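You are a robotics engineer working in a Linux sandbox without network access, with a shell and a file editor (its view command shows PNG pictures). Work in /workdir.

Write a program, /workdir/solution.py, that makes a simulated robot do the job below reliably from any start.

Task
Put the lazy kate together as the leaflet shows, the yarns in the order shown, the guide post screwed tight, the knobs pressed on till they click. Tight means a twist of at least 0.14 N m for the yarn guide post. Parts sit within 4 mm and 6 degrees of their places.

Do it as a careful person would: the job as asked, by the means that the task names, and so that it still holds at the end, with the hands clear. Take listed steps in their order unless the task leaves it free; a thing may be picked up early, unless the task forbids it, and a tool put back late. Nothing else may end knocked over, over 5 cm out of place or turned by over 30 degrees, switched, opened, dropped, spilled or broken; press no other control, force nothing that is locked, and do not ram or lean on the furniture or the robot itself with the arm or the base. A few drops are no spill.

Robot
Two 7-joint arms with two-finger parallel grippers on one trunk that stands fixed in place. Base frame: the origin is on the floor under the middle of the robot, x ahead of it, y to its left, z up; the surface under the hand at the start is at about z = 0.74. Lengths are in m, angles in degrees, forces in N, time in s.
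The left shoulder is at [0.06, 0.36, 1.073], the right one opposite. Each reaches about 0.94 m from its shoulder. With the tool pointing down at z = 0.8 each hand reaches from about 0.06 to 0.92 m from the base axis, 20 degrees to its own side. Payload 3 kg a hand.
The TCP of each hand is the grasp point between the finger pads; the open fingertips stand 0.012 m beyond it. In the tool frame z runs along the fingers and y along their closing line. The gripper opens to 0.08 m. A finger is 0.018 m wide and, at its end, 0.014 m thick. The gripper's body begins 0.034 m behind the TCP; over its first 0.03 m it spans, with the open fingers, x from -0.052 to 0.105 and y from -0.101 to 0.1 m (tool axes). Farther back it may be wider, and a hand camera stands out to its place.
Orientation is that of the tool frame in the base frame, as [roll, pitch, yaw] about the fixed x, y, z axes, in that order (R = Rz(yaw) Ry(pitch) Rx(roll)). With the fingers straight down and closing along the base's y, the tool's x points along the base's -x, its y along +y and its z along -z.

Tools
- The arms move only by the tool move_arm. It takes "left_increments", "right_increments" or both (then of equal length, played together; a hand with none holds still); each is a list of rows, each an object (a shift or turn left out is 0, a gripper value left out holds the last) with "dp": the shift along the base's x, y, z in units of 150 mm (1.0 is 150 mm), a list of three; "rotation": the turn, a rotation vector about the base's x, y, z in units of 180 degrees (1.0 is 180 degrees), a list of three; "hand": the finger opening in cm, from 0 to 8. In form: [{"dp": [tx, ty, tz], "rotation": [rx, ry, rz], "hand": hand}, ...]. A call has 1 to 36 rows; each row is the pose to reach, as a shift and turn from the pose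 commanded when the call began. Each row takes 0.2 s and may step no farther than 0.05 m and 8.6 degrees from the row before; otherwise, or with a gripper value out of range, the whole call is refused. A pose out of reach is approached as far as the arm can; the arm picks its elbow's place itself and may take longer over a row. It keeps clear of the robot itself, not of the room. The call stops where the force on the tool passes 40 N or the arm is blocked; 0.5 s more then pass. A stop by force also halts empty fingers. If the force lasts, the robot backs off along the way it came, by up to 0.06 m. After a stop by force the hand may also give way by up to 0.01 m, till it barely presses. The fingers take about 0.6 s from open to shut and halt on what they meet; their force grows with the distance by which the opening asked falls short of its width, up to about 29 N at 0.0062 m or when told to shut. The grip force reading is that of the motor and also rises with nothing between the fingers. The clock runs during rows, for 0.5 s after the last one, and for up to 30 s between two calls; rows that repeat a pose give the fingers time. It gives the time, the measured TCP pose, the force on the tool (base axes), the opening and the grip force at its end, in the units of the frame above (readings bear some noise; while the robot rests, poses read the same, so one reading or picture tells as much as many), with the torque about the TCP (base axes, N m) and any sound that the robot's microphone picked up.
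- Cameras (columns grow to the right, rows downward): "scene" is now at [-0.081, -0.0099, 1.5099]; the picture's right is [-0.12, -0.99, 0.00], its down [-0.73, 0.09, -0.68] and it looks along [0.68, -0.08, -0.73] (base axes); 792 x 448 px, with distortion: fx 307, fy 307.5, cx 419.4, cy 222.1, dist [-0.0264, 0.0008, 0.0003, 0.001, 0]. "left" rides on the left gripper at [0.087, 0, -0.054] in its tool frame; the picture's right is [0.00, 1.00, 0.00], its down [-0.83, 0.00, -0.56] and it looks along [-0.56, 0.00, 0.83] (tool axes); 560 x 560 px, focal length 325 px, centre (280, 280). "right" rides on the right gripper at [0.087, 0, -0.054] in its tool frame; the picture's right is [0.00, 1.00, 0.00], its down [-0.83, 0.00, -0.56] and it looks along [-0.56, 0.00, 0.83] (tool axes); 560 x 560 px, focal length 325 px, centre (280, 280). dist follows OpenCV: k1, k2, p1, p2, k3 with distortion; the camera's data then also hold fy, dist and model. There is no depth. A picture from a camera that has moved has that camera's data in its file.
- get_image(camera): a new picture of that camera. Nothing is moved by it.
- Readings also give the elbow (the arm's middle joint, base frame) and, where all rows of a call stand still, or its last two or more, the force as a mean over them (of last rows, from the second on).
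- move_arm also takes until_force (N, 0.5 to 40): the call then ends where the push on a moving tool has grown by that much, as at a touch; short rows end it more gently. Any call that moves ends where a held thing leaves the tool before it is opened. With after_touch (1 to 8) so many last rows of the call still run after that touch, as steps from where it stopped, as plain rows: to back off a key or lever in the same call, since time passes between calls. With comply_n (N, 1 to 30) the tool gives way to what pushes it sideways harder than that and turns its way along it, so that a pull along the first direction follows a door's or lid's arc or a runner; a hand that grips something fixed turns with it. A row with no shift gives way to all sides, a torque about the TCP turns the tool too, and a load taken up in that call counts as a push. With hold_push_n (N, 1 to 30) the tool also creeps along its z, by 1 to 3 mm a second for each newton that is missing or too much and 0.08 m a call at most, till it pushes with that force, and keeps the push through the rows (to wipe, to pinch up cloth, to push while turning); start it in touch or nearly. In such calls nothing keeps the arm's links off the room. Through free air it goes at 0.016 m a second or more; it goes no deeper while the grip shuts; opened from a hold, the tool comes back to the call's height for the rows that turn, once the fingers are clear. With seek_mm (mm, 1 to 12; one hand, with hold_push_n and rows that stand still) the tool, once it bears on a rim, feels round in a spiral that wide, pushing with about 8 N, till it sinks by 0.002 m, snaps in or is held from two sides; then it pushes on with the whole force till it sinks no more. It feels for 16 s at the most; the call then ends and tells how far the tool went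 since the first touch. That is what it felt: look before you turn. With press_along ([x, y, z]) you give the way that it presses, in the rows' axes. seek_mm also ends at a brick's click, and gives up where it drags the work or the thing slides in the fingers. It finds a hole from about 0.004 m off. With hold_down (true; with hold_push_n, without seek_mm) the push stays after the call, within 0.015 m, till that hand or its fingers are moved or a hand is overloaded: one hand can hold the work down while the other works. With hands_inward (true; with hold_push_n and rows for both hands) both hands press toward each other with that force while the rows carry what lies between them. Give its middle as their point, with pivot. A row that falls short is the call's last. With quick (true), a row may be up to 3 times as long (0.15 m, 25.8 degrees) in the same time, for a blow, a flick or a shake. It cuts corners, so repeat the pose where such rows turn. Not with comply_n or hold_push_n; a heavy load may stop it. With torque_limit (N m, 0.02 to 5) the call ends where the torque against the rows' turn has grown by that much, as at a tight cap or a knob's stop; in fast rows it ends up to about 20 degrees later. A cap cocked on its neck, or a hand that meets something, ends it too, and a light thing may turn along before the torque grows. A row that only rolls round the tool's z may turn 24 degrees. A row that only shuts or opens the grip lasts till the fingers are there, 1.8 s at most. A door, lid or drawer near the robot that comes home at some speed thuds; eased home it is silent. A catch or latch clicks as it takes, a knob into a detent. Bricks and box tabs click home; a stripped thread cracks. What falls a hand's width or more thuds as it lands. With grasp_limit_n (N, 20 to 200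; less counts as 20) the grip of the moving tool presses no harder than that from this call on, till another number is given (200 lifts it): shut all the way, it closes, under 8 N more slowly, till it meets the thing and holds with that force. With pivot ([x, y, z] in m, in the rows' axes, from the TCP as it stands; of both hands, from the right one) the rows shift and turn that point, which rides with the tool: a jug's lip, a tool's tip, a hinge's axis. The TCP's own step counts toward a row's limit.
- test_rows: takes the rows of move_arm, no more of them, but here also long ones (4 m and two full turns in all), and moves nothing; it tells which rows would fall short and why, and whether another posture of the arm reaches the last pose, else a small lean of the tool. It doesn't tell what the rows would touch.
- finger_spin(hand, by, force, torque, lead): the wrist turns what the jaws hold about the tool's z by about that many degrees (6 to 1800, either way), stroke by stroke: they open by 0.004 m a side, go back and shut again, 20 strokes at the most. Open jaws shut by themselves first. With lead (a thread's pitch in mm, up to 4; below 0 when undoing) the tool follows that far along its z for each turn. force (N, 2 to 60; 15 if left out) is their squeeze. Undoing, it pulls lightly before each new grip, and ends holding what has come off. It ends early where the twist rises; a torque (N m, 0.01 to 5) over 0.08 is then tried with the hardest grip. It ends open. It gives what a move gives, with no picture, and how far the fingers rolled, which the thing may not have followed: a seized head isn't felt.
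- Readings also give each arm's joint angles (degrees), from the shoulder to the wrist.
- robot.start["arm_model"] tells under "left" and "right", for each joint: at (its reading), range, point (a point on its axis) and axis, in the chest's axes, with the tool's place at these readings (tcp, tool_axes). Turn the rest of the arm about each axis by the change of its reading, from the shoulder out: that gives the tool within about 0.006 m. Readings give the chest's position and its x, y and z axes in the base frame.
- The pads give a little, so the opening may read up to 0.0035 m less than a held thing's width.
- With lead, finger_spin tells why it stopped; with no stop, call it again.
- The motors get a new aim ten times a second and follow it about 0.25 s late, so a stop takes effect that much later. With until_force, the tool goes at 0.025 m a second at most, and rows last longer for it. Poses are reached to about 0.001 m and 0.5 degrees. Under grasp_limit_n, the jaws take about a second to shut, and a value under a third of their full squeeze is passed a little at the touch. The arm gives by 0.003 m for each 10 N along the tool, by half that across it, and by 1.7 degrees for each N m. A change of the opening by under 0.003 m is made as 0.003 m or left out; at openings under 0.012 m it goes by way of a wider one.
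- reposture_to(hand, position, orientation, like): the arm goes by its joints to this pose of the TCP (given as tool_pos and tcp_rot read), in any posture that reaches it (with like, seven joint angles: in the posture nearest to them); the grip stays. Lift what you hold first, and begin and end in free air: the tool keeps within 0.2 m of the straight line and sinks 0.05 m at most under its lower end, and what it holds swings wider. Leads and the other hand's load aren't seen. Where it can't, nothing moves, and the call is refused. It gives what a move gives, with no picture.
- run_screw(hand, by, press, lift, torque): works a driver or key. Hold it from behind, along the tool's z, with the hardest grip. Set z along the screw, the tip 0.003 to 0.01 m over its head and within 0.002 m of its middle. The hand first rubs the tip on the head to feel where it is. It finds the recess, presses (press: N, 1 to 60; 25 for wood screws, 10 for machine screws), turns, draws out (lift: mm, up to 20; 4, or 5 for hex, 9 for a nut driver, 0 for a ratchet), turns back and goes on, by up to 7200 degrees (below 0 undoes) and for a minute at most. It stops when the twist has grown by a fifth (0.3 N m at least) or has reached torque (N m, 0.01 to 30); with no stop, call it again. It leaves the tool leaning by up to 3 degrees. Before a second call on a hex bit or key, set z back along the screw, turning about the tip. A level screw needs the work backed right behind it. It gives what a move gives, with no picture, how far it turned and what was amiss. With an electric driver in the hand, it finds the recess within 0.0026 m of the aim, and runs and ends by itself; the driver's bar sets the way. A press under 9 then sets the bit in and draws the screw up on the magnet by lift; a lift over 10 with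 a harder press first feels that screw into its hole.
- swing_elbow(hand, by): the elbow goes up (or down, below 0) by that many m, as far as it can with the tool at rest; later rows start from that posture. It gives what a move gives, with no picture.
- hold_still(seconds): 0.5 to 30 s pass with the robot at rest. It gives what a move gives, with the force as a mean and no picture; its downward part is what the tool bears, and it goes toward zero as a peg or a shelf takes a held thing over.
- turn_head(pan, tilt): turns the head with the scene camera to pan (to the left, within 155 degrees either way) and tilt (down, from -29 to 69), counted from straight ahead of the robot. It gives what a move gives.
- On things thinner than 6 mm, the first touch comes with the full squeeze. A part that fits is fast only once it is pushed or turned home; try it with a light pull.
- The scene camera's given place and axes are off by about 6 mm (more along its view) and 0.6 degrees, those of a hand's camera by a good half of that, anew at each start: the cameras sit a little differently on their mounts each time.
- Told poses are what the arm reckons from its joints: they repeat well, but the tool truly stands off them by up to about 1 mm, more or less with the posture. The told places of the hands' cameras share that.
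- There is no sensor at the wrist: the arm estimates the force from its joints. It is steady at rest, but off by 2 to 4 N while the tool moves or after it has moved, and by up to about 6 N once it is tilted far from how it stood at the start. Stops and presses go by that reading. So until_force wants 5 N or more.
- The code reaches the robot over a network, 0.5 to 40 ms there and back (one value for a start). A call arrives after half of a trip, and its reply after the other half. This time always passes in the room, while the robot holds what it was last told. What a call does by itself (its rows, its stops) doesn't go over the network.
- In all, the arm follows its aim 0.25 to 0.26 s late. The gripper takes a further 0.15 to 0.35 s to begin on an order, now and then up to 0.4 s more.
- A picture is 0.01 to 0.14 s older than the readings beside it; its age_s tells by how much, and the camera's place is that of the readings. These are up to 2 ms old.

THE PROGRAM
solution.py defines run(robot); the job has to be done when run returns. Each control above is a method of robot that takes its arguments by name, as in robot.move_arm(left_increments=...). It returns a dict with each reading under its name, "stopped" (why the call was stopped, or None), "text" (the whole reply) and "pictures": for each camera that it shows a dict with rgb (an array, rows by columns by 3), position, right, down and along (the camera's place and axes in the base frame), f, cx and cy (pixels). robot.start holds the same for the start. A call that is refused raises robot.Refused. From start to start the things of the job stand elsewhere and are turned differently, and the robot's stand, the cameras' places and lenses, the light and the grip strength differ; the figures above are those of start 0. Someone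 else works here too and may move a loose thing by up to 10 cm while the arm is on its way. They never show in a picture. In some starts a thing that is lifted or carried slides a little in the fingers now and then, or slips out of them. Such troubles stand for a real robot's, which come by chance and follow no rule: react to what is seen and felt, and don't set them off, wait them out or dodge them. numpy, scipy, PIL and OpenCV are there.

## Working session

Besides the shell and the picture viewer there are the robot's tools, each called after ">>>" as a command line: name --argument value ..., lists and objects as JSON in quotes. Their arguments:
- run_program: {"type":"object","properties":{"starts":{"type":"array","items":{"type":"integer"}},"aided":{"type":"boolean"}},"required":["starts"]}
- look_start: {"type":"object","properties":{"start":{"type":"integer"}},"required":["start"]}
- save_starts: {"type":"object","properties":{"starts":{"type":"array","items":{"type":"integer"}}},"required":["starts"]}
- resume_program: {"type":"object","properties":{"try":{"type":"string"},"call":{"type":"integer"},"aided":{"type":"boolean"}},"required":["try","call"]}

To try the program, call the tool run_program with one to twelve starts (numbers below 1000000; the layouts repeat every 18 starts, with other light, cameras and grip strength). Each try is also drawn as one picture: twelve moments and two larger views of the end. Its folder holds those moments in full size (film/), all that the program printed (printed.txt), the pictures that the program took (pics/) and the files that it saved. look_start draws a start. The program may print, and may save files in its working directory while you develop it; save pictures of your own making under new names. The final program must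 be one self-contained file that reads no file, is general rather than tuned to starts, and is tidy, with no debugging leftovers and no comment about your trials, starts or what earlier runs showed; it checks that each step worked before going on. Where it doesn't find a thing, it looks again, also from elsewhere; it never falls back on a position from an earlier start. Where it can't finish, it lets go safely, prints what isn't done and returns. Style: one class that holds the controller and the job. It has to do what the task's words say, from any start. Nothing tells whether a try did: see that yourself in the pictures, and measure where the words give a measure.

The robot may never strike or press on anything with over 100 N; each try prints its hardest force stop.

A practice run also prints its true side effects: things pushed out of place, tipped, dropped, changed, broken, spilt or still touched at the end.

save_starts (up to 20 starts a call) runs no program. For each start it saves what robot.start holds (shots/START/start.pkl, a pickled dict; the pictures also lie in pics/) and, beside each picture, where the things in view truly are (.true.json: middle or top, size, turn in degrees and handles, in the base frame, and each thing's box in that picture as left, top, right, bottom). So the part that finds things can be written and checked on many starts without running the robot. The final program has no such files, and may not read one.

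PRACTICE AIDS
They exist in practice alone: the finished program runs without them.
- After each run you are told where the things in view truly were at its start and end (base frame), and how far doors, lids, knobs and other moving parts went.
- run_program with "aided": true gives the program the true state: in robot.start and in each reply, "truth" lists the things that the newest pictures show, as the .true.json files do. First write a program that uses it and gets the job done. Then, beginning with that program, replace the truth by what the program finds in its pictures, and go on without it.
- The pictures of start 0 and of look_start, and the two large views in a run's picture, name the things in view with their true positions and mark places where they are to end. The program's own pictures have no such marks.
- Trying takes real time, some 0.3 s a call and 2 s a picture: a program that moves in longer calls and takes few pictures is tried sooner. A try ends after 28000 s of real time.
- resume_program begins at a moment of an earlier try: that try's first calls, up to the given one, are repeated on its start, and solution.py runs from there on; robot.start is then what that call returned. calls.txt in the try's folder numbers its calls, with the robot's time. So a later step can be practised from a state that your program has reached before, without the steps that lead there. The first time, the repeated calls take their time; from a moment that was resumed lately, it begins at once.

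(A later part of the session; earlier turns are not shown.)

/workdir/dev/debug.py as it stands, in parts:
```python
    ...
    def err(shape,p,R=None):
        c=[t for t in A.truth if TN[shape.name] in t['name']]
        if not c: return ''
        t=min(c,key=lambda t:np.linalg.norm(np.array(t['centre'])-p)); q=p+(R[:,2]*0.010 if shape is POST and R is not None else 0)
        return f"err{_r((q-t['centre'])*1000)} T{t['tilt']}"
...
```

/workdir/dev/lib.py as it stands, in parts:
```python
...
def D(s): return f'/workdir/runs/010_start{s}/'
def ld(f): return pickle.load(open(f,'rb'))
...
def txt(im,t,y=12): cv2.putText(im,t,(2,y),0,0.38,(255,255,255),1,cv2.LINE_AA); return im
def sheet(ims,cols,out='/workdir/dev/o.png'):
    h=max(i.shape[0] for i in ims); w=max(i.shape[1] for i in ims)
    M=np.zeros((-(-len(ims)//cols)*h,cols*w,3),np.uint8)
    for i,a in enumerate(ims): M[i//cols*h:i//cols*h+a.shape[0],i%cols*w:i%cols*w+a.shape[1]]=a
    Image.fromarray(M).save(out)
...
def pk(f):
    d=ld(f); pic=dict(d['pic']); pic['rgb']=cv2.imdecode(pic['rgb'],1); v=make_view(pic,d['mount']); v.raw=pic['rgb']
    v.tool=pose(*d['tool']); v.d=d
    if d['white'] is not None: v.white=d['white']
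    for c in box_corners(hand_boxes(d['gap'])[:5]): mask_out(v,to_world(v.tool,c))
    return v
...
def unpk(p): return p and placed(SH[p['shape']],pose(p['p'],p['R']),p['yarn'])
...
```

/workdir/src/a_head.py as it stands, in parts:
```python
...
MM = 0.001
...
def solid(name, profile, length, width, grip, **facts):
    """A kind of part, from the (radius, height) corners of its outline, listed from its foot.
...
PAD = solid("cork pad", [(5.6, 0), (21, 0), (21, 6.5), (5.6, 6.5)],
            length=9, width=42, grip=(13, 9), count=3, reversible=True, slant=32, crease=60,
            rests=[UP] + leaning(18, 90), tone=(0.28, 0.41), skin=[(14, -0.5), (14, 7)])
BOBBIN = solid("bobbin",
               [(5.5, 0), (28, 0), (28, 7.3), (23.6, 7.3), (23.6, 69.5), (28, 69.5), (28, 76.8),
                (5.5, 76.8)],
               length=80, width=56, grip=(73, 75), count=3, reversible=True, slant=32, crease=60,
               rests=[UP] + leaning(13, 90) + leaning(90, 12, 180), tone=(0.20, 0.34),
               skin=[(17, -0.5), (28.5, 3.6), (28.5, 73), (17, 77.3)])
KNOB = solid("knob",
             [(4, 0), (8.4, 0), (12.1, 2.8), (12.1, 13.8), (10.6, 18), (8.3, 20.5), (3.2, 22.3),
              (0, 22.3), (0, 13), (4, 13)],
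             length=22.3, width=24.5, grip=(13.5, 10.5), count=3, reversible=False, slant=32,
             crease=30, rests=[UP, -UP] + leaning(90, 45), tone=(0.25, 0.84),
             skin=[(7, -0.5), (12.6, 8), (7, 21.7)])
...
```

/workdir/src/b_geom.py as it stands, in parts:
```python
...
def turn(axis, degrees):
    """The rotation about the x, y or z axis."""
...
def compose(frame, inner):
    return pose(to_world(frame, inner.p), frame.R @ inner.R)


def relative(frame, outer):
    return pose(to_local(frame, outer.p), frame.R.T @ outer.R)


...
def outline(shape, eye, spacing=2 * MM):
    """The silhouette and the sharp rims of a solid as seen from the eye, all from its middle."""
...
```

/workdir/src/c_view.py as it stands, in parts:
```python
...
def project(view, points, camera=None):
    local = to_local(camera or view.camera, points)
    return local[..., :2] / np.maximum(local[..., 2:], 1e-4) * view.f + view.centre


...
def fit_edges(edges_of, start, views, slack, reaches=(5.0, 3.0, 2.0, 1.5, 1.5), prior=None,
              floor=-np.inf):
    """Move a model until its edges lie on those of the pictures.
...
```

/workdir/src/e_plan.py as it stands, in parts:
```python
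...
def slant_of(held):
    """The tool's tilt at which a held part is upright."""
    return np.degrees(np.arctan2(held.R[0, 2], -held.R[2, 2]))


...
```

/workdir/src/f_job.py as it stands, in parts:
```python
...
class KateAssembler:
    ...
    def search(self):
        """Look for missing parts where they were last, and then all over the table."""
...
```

View /workdir/dev/o.png

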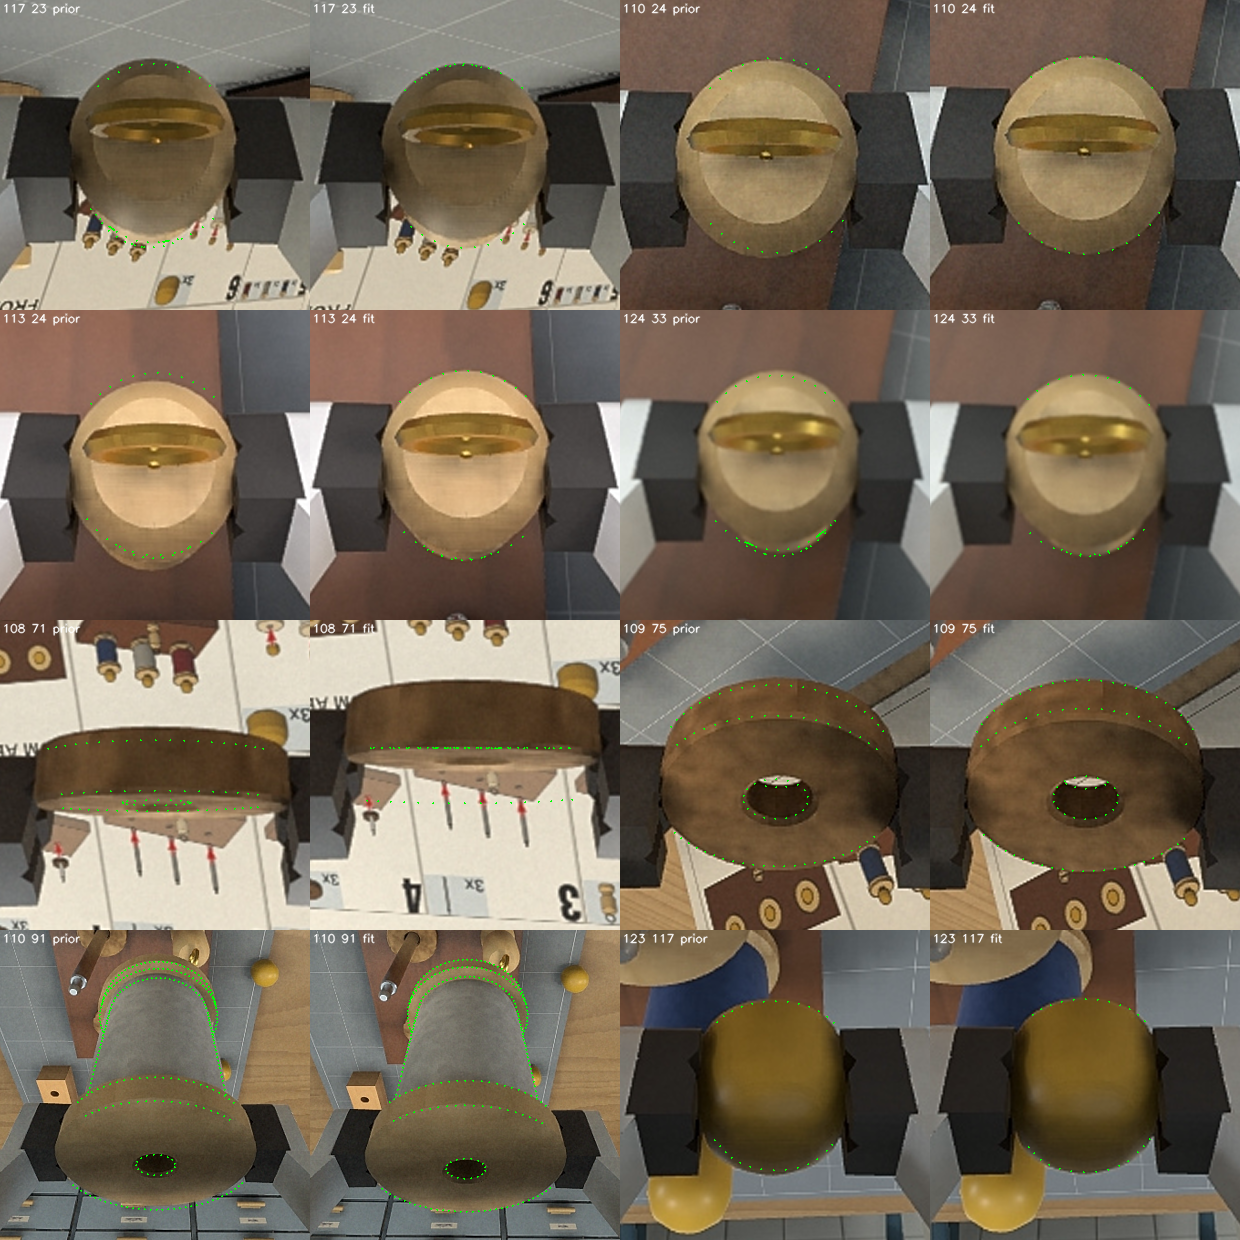

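```bash
cd /workdir && cat > dev/t5.py <<'E'
exec(open('/workdir/dev/lib.py').read())
import collections
H=collections.defaultdict(list)
for f in sorted(glob.glob('runs/013_start*/v*.pk')):
    d=ld(f)
    if d['held']: H[d['held']['shape']].append(f)
pickle.dump(dict(H),open('dev/heldfiles.pk','wb'))
def ev(files,shape,n=14):
    S=[];D=[]
    for v in files:
        held=unpk(v.d['held']); st=compose(v.tool,held)
        f=fit_edges(lambda e:outline(shape,e),st,[v],(np.eye(3),[2*MM]*3+[2,2,2]),(8,5,3,2,1.5,1.5)); S.append(f.score); h=relative(v.tool,f); D.append(np.r_[(h.p-held.p)@turn('y',-slant_of(held))*1000,slant_of(h)-slant_of(held)])
    return f'{np.mean(S):.3f} med {np.median(D,0).round(2)} mad {np.median(abs(D-np.median(D,0)),0).round(2)}'
def mk(base,prof): return solid(base.name,prof,base.length/MM,base.width/MM,base.grip/MM,crease=base.crease)
V=[pk(f) for f in H['cork pad'][::3]]
for r,h,ri in [(21,6.5,5.6),(21,7.5,5.6),(21,8,5.6),(21,8.5,5.6),(21,9,5.6),(20.7,8,5.6),(21.3,8,5.6),(21,8,6),(21,8,5.3)]:
    print('pad',r,h,ri,ev(V,mk(PAD,[(ri,0),(r,0),(r,h),(ri,h)])),flush=True)
V=[pk(f) for f in H['bobbin'][::4]]
for H_,t,R,y,ri in [(76.8,7.3,28,23.6,5.5),(78,7.3,28,23.6,5.5),(80,7.3,28,23.6,5.5),(80,8,28,23.6,5.5),(78,8,28,23.6,5.5),(80,9,28,23.6,5.5),(80,8,28,24.2,5.5),(80,8,28,23.6,6)]:
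    print('bob',H_,t,R,y,ri,ev(V,mk(BOBBIN,[(ri,0),(R,0),(R,t),(y,t),(y,H_-t),(R,H_-t),(R,H_),(ri,H_)])),flush=True)
E
python3 dev/t5.py
```

```text
pad 21 6.5 5.6 0.530 med [ 0.13  0.66 -0.22  1.41] mad [0.37 0.57 0.14 0.33]
pad 21 7.5 5.6 0.566 med [-0.85  0.73  0.54  0.66] mad [0.37 0.35 0.2  0.32]
pad 21 8 5.6 0.509 med [-1.32  0.78  0.9   0.34] mad [0.22 0.37 0.26 0.37]
pad 21 8.5 5.6 0.483 med [-1.03  0.65  0.59 -1.02] mad [0.4  0.54 0.36 0.5 ]
pad 21 9 5.6 0.517 med [-1.77  0.62  1.28 -1.14] mad [0.42 0.56 0.14 0.47]
pad 20.7 8 5.6 0.499 med [-0.35  0.75  0.28  0.52] mad [0.31 0.35 0.28 0.42]
pad 21.3 8 5.6 0.511 med [-2.17  0.65  1.51  0.19] mad [0.26 0.49 0.25 0.32]
pad 21 8 6 0.499 med [-1.19  0.78  0.82  0.2 ] mad [0.38 0.39 0.31 0.4 ]
pad 21 8 5.3 0.505 med [-1.03  0.74  0.81  0.17] mad [0.36 0.38 0.21 0.32]
bob 76.8 7.3 28 23.6 5.5 0.459 med [ 0.44  0.3  -0.79  0.16] mad [0.32 0.32 0.17 0.28]
bob 78 7.3 28 23.6 5.5 0.474 med [-0.02  0.31  0.01  0.4 ] mad [0.24 0.27 0.21 0.32]
bob 80 7.3 28 23.6 5.5 0.405 med [-0.6   0.25  1.04  0.75] mad [0.39 0.43 0.26 0.41]
bob 80 8 28 23.6 5.5 0.387 med [-0.83  0.27  1.05  0.2 ] mad [0.35 0.34 0.33 0.29]
bob 78 8 28 23.6 5.5 0.429 med [-0.19  0.34 -0.06 -0.17] mad [0.26 0.26 0.24 0.23]
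bob 80 9 28 23.6 5.5 0.348 med [-1.23  0.3   1.15 -0.44] mad [0.38 0.27 0.31 0.29]
bob 80 8 28 24.2 5.5 0.406 med [-1.25  0.24  1.22  0.21] mad [0.2  0.36 0.26 0.29]
bob 80 8 28 23.6 6 0.375 med [-0.82  0.24  0.9   0.21] mad [0.43 0.42 0.47 0.3 ]
```

```bash
cd /workdir && cat > dev/t6.py <<'E'
exec(open('/workdir/dev/lib.py').read())
H=ld('dev/heldfiles.pk')
def ev(files,shape):
    S=[];D=[]
    for v in files:
        held=unpk(v.d['held']); st=compose(v.tool,held)
        f=fit_edges(lambda e:outline(shape,e),st,[v],(v.tool.R,[.3*MM,1*MM,.3*MM,1,.4,1]),(5,3,2,1.5,1.5)); S.append(f.score); h=relative(v.tool,f); D.append(np.r_[(h.p-held.p)@turn('y',-slant_of(held))*1000,slant_of(h)-slant_of(held)])
    return np.mean(S),np.median(D,0).round(2)
def mk(base,prof): return solid(base.name,prof,base.length/MM,base.width/MM,base.grip/MM,crease=base.crease)
def climb(V,base,f,x,steps):
    x=np.array(x,float); best=ev(V,mk(base,f(*x)))
    for k in (1,1,.5):
        for i in range(len(x)):
            for sg in (1,-1):
                while True:
                    y=x.copy(); y[i]+=sg*k*steps[i]; e=ev(V,mk(base,f(*y)))
                    if e[0]>best[0]: x,best=y,e
                    else: break
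        print(base.name,x,best,flush=True)
if sys.argv[1]=='a':
    climb([pk(f) for f in H['cork pad'][::2]],PAD,lambda r,h,ri:[(ri,0),(r,0),(r,h),(ri,h)],[20.7,7.6,5.6],[.3,.4,.3])
    climb([pk(f) for f in H['knob'][::3] if '114' not in f],KNOB,lambda a,b,R,c,d,e,f,g,h,i:[(4,0),(a,0),(R,b),(R,c),(d,e),(f,g),(h,i),(0,i),(0,13),(4,13)],[8.4,2.8,12.1,13.8,10.6,18,8.3,20.5,3.2,22.3],[.4,.4,.2,.6,.3,.5,.4,.4,.6,.3])
else:
    climb([pk(f) for f in H['bobbin'][::3]],BOBBIN,lambda H_,t,R,y,ri:[(ri,0),(R,0),(R,t),(y,t),(y,H_-t),(R,H_-t),(R,H_),(ri,H_)],[78,7.3,28,23.6,5.5],[.5,.4,.2,.3,.3])
E
python3 dev/t6.py a & python3 dev/t6.py b; wait
```

```text
cork pad [20.7  7.6  5.6] (np.float64(0.503426989378152), array([ 0.11,  0.4 , -0.06,  0.29]))
cork pad [20.7  7.6  5.6] (np.float64(0.503426989378152), array([ 0.11,  0.4 , -0.06,  0.29]))
bobbin [77.5  7.3 28.  23.9  5.5] (np.float64(0.44713891355429347), array([ 0.08,  0.18, -0.1 ,  0.1 ]))
cork pad [20.7  7.4  5.6] (np.float64(0.5127049590682153), array([ 0.13,  0.4 , -0.06,  0.37]))
bobbin [78.   7.3 28.  23.9  5.5] (np.float64(0.4494846374522385), array([0.04, 0.18, 0.06, 0.22]))
knob [ 8.8  2.8 12.1 13.8 10.6 18.   7.9 20.5  3.8 22. ] (np.float64(0.6072825063949595), array([-0.01,  0.01,  0.02,  0.02]))
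knob [ 8.8  2.8 12.1 13.8 10.6 18.   7.9 20.5  4.4 22. ] (np.float64(0.6106751445434432), array([-0.01,  0.01,  0.02,  0.02]))
bobbin [77.75  7.3  28.1  23.9   5.5 ] (np.float64(0.4525783468012908), array([-0.  ,  0.19,  0.01,  0.14]))
knob [ 8.8   2.8  12.2  13.8  10.75 18.    7.9  20.5   4.4  21.85] (np.float64(0.6273846284043665), array([-0.02, -0.12,  0.01,  0.02]))
```

```bash
cd /workdir && grep -v unreachable runs/013_start109/printed.txt | cut -c1-200 | sed -n '/left spindle is in/,$p' | head -34; echo; grep -c unreachable runs/013_start*/printed.txt; grep -h "elbow" runs/013_start*/printed.txt | awk '{print $3,$4}' | tr '\n' ' '; echo; grep -h -o "att.*el[0-9]*" runs/013_start*/printed.txt | awk '{e=$NF; sub("el","",e); if (e+0>35) print}' | head -30
```

```text
The left spindle is in its place.
[466|65]   refit 2 cork pad [0.4876, 0.1477, 0.7516] ax[-0.35, -0.01, 0.94] s0.56/0.95 yNone err[1.6, -1.3, 0.6] T21 lead 0.56
[481|66]   lower: left [0.8, -0.0, 0.2] F [-0.1, 2.1, 1.5] att [-164.0, 10.0, 5.0] left el10
[485|66] PICKED cork pad left gap 0.0408
[494|68]   held s0.52 [0.1, 1.0, 8.4] d [-0.6, 1.0, -0.2] slant -7.3 (was -10.0) roll -0.3 [0.39/0.52] err[0.3, -1.1, 0.1] T0 TRUE[1.1, 0.5, 8.3] T0
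[494|68]   base [-0.0, -0.1, -0.2] -0.14 s0.79 n256
[494|68]   tip [0.3, 0.6, 0.0] s0.57
[503|68]   lower: left [0.0, 0.2, -0.3] F [-0.2, -0.3, 2.6] att [-104.0, -7.0, -0.0] left el23
[517|70]   base [-1.1, 0.6, -0.3] -0.02 s0.65 n354
[517|70]   exam ('cork pad [0.6468, -0.1155, 0.7822] ax[0.01, -0.0, 1.0] s0.52/0.93 yNone err[-0.2, -0.5, 0.2] T0', [0.4, 0.0, 0.4])
The right cork pad is in its place.
[529|72]   refit 2 cork pad [0.486, 0.226, 0.7511] ax[-0.29, -0.01, 0.96] s0.60/0.95 yNone err[1.0, -1.0, 0.1] T19 lead 0.60
[545|73]   lower: left [-0.4, -0.6, -0.7] F [-0.3, 0.5, 1.2] att [2.0, -17.0, -0.0] left el8
[549|73] PICKED cork pad left gap 0.0395
Setback: the left arm didn't get there: None
[558|74]   elbow left 82->82 [0.38, 0.37, 1.12] [163.8, -80.8, -92.6, 84.3, -80.5, 88.4, 39.4] None
[562|76]   held s0.53 [-0.4, 0.7, 9.1] d [0.3, 0.7, 0.1] slant 3.2 (was 0.0) roll -0.2 [0.33/0.53] err[1.3, -0.8, -0.1] T2 TRUE[1.1, 0.4, 9.0] T2
[562|76]   base [1.6, 0.1, 0.4] -0.20 s0.78 n357
[562|76]   tip [-0.0, 0.3, -0.0] s0.59
Setback: the left arm didn't get there: None
[564|76]   elbow left 83->83 [0.38, 0.37, 1.12] [163.6, -81.0, -92.2, 84.3, -80.1, 90.0, 24.7] None
Setback: the left hand finds no clear way
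[567|76]   elbow left 83->83 [0.38, 0.37, 1.12] [163.6, -81.0, -92.2, 84.3, -80.1, 90.0, 24.7] None
Setback: the left hand finds no clear way
[570|76]   elbow left 83->83 [0.38, 0.37, 1.12] [163.6, -81.0, -92.2, 84.3, -80.1, 90.0, 24.7] None
Setback: the left hand finds no clear way
[573|76]   elbow left 83->83 [0.38, 0.37, 1.12] [163.6, -81.0, -92.2, 84.3, -80.1, 90.0, 24.7] None
Setback: the left hand finds no clear way
[575|76]   elbow left 83->83 [0.38, 0.37, 1.12] [163.6, -81.0, -92.2, 84.3, -80.1, 90.0, 24.7] None
Setback: the left hand finds no clear way
[578|76]   elbow left 83->83 [0.38, 0.37, 1.12] [163.6, -81.0, -92.2, 84.3, -80.1, 90.0, 24.7] None
Setback: the left hand finds no clear way
Giving up: too many setbacks
[581|76]   elbow left 83->83 [0.38, 0.37, 1.12] [163.6, -81.0, -92.2, 84.3, -80.1, 90.0, 24.7] None

runs/013_start108/printed.txt:3
runs/013_start109/printed.txt:128
runs/013_start110/printed.txt:4
runs/013_start111/printed.txt:3
runs/013_start113/printed.txt:0
runs/013_start114/printed.txt:0
runs/013_start115/printed.txt:0
runs/013_start117/printed.txt:0
runs/013_start119/printed.txt:1
runs/013_start121/printed.txt:4
runs/013_start123/printed.txt:0
runs/013_start124/printed.txt:0
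right 37->12 left 82->82 left 83->83 left 83->83 left 83->83 left 83->83 left 83->83 left 83->83 left 83->83 left 79->27 right 46->11 right 37->1 left 46->16 right 39->10 right 38->20 right 44->13 left 40->40 left 35->11 right 35->15 right 42->19 left 36->8 right 39->4 left 36->15 right 40->26 right 39->16 left 40->13 right 37->11 right 49->31 right 56->16 left 35->15 
att [75.0, -44.0, 0.0] right el44
att [-150.0, 3.0, -0.0] left el79
att [16.0, -44.0, -1.0] right el56
att [-45.0, -10.0, 0.0] left el46
att [39.0, -29.0, 0.0] right el39
att [-105.0, 0.0, 0.0] left el36
att [120.0, -0.0, 0.0] right el41
att [120.0, -44.0, 0.0] right el40
att [-14.0, -29.0, -0.0] right el45
att [104.0, 61.0, -1.0] right el42
att [-28.0, 0.0, 0.0] left el37
```

```bash
cd /workdir && grep -h unreachable runs/013_start1{08,10,11,15,19,23,24}/printed.txt | cut -c1-170 | awk 'NR%4==0' | head -40; grep -E -B4 -A3 "spindle isn't where|didn't get round" runs/013_start1{09,11,24}/printed.txt -h | cut -c1-180
```

```text
[576|81]   unreachable right [([0.671, -0.386, 0.872], [148.0, 4.0, 0.0])]
[96|21]   unreachable right [([0.601, -0.559, 0.802], [126.0, -25.0, -0.0]), ([0.601, -0.559, 0.765], [126.0, -25.0, -0.0])]
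[317|40]   exam ('guide post [0.5774, -0.021, 0.8057] ax[-0.0, 0.0, 1.0] s0.64/0.65 yNone err[0.4, -1.0, -0.3] T0', [-0.1, 0.1, 0.3])
[317|40]   post truth [([0.577, -0.02, 0.816], 82.0)]
The guide post is in its place.
[329|42]   refit 2 spindle [0.6448, -0.1164, 0.819] ax[-0.08, 0.06, 0.99] s0.08/1.00 yNone err[-90.2, -311.4, 5.0] T0 lead 0.08
Setback: the spindle isn't where it was seen
[342|44]   refit 2 spindle [0.736, 0.1937, 0.814] ax[0.0, -0.0, 1.0] s0.50/1.00 yNone err[1.0, -1.3, 0.0] T0 lead 0.29
[349|45]   lower: left [-0.0, 0.2, -0.3] F [0.2, -0.4, 1.8] att [-129.0, 0.0, 0.0] left el12
[353|45] PICKED spindle left gap 0.01
--
[289|34]   exam ('guide post [0.5755, -0.1704, 0.8066] ax[0.01, 0.01, 1.0] s0.61/0.81 yNone err[-0.5, -0.3, 0.6] T0', [-0.2, 0.2, 0.4])
[289|34]   post truth [([0.576, -0.17, 0.816], 75.0)]
The guide post is in its place.
[295|36]   refit 2 spindle [0.6412, -0.2653, 0.8206] ax[-0.08, 0.01, 1.0] s0.10/1.00 yNone err[-93.8, -310.3, 6.6] T0 lead 0.10
Setback: the spindle isn't where it was seen
[341|43]   spot spindle [0.7318, 0.1004, 0.8169] ax[0.01, -0.0, 1.0] s0.53/1.00 yNone err[-3.2, 0.4, 2.9] T0
[355|45]   refit 2 spindle [0.7348, 0.0463, 0.8112] ax[0.02, 0.02, 1.0] s0.40/1.00 yNone err[-0.2, 1.3, -2.8] T0 lead 0.40
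[370|46]   lower: left [0.7, 0.1, 0.2] F [0.0, 0.4, 0.4] att [42.0, -9.0, -0.0] right el9
--
[115|25] SET DOWN bobbin [0.6296, -0.234, 0.7876] ax[0.0, 0.0, 1.0] s0.00/0.00 y2 err[-1.4, -1.0, -27.4] T0
[118|25]   TRUTH moved blue yarn bobbin [0.631, -0.233, 0.788] T 0 yaw -120.0
[121|27]   refit 2 guide post [0.4987, -0.3536, 0.7606] ax[-0.97, 0.25, -0.01] s0.70/0.83 yNone err[-0.9, -0.1, -0.5] T91 lead 0.38
[133|28]   lower: left [0.5, -0.2, 17.2] F [0.0, -0.6, -0.6] att [-14.0, -28.0, -0.0] right el13
Setback: the fingers didn't get round the guide post
[142|30]   refit 2 guide post [0.4987, -0.353, 0.7606] ax[-0.97, 0.24, -0.02] s0.69/0.88 yNone err[-1.0, 0.4, -0.6] T91 lead 0.36
[155|31]   lower: left [-0.4, 0.2, 0.2] F [0.3, 1.0, 0.6] att [-14.0, -29.0, -0.0] right el45
[159|32]   held s0.48 [-12.0, -0.2, 10.4] d [-0.4, -0.2, -0.1] slant 62.4 (was 62.0) roll -0.6 [0.48/0.59] err[-0.8, 0.5, -0.2] T91 TRUE[-4.1, -0.6, 6.0] T91
--
[342|43]   exam ('guide post [0.5265, -0.0211, 0.8055] ax[0.01, -0.0, 1.0] s0.60/0.74 yNone err[-0.4, -1.1, -0.5] T0', [0.2, -0.0, 0.7])
[342|43]   post truth [([0.527, -0.02, 0.816], 77.0)]
The guide post is in its place.
[348|45]   refit 2 spindle [0.5932, -0.1138, 0.8181] ax[-0.09, 0.05, 0.99] s0.07/1.00 yNone err[-91.8, -308.8, 4.1] T0 lead 0.07
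Setback: the spindle isn't where it was seen
[360|47]   refit 2 spindle [0.686, 0.1947, 0.8129] ax[0.0, -0.0, 1.0] s0.53/1.00 yNone err[1.0, -0.3, -1.1] T0 lead 0.53
[367|48]   lower: left [0.5, 0.0, 0.1] F [0.9, 0.1, 1.2] att [-134.0, -0.0, -0.0] left el14
[371|48] PICKED spindle left gap 0.0099
```

```bash
cd /workdir && grep -E "spot|refit" runs/013_start121/printed.txt | head -14 | cut -c1-150; grep -E "refit.*knob|spot knob" runs/013_start114/printed.txt | cut -c1-150; grep -h "spot" runs/013_start*/printed.txt | python3 -c "
import sys,re,numpy as np
for l in sys.stdin:
    e=np.array(eval(re.search(r'err(\[.*?\])',l)[1])) if 'err' in l else np.array([99])
    if np.abs(e).max()>15 and 'guide' not in l: print(l[:150].strip())
"; cat > dev/show.py <<'E'
exec(open('/workdir/dev/lib.py').read())
# show.py size run:pic[:x,y,z,half] ...
S=int(sys.argv[1]); ims=[]
for a in sys.argv[2:]:
    p=a.split(':'); v=pk(glob.glob(f'/workdir/runs/*{p[0]}')[-1]+f'/v{int(p[1]):03d}.pk'); im=v.raw
    if len(p)>2:
        q=list(map(float,p[2].split(','))); c=project(v,np.array(q[:3])); s=S/(2*q[3]); im=cv2.warpAffine(im,np.array([[s,0,S/2-s*c[0]],[0,s,S/2-s*c[1]]]),(S,S),flags=cv2.INTER_CUBIC)
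    else: im=cv2.resize(im,(S,S),interpolation=cv2.INTER_AREA)
    ims.append(txt(im.copy(),':'.join(p[:2])))
sheet(ims,max(1,1280//S))
E
python3 dev/show.py 420 t121:10 t121:11 t121:21 t113:43 t113:44 t113:65
```

```text
[36|10]   spot bobbin [0.7503, -0.4132, 0.783] ax[-0.01, 0.02, 1.0] s0.60/0.90 yNone err[2.3, -4.2, -5.0] T0
[36|10]   spot bobbin [0.6573, -0.4029, 0.7871] ax[-0.0, 0.0, 1.0] s0.67/0.86 yNone err[-0.7, 0.1, -0.9] T0
[36|10]   spot bobbin [0.5302, -0.334, 0.7878] ax[0.0, -0.0, 1.0] s0.64/0.90 yNone err[-0.8, 0.0, -0.2] T0
[36|10]   spot knob [0.4596, 0.0064, 0.7602] ax[0.04, -1.0, 0.06] s0.61/0.79 yNone err[-0.4, -2.6, 1.2] T0
[36|10]   spot knob [0.425, 0.0609, 0.7516] ax[-0.14, -0.13, 0.98] s0.76/0.78 yNone err[-2.0, 1.9, -3.4] T22
[36|10]   spot guide post [0.8993, -0.304, 0.7536] ax[-0.21, -0.97, 0.12] s0.41/0.86 yNone err[387.2, 83.3, -6.2] T91
[36|10]   spot guide post [0.8531, -0.2939, 0.7537] ax[-0.22, -0.97, 0.12] s0.45/0.84 yNone err[341.0, 93.4, -6.1] T91
[36|10]   spot guide post [0.8247, -0.2879, 0.7539] ax[-0.23, -0.97, 0.11] s0.48/0.86 yNone err[312.4, 99.5, -6.0] T91
[71|18]   spot cork pad [0.6114, 0.2336, 0.7563] ax[-0.01, -0.18, 0.98] s0.60/0.99 yNone err[-2.6, -4.4, 4.3] T0
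[71|18]   spot cork pad [0.5311, 0.2603, 0.7519] ax[-0.01, 0.01, 1.0] s0.81/0.97 yNone err[-1.9, -0.7, -0.1] T0
[71|18]   spot cork pad [0.7407, 0.228, 0.752] ax[0.02, 0.02, 1.0] s0.64/0.99 yNone err[-1.3, -1.0, 0.0] T0
[71|18]   spot spindle [0.683, 0.198, 0.8155] ax[-0.01, -0.01, 1.0] s0.60/1.00 yNone err[-2.0, -2.0, 1.5] T0
[71|18]   spot spindle [0.6824, 0.2518, 0.8151] ax[-0.01, -0.03, 1.0] s0.54/1.00 yNone err[-2.6, -3.2, 1.1] T0
[78|19]   spot knob [0.6819, 0.3099, 0.7583] ax[-0.05, -0.07, 1.0] s0.86/0.89 yNone err[-1.1, -1.1, -0.7] T0
[34|10]   spot knob [0.3938, 0.1376, 0.7515] ax[0.0, -0.01, 1.0] s0.64/0.69 yNone err[-4.2, 2.6, 0.5] T180
[79|19]   spot knob [0.5644, 0.3639, 0.7602] ax[-0.0, -0.12, 0.99] s0.84/0.73 yNone err[0.4, -0.1, 1.2] T0
[79|19]   spot knob [0.7242, 0.3396, 0.7588] ax[-0.07, -0.07, 1.0] s0.81/0.82 yNone err[1.2, 0.6, -0.2] T0
[778|109]   refit 2 knob [0.3978, 0.1361, 0.7561] ax[0.05, -0.04, 1.0] s0.55/0.82 yNone err[-0.2, 1.1, 5.1] T180 lead 0.12
[34|10]   spot spindle [0.6451, -0.1154, 0.8183] ax[-0.09, 0.03, 1.0] s0.37/1.00 yNone err[-89.9, -310.4, 4.3] T0
[35|10]   spot spindle [0.6413, -0.2648, 0.8207] ax[-0.09, 0.04, 1.0] s0.66/1.00 yNone err[-93.7, -309.8, 6.7] T0
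[81|19]   spot knob [0.4724, 0.4131, 0.7521] ax[0.0, 0.96, 0.27] s0.45/0.76 yNone err[-223.6, 21.1, -2.9] T23
[81|19]   spot knob [0.4985, 0.4132, 0.7521] ax[-0.0, 0.96, 0.27] s0.42/0.80 yNone err[-197.5, 21.2, -2.9] T23
[34|10]   spot spindle [0.5933, -0.1137, 0.819] ax[-0.07, 0.03, 1.0] s0.77/1.00 yNone err[-91.7, -308.7, 5.0] T0
```

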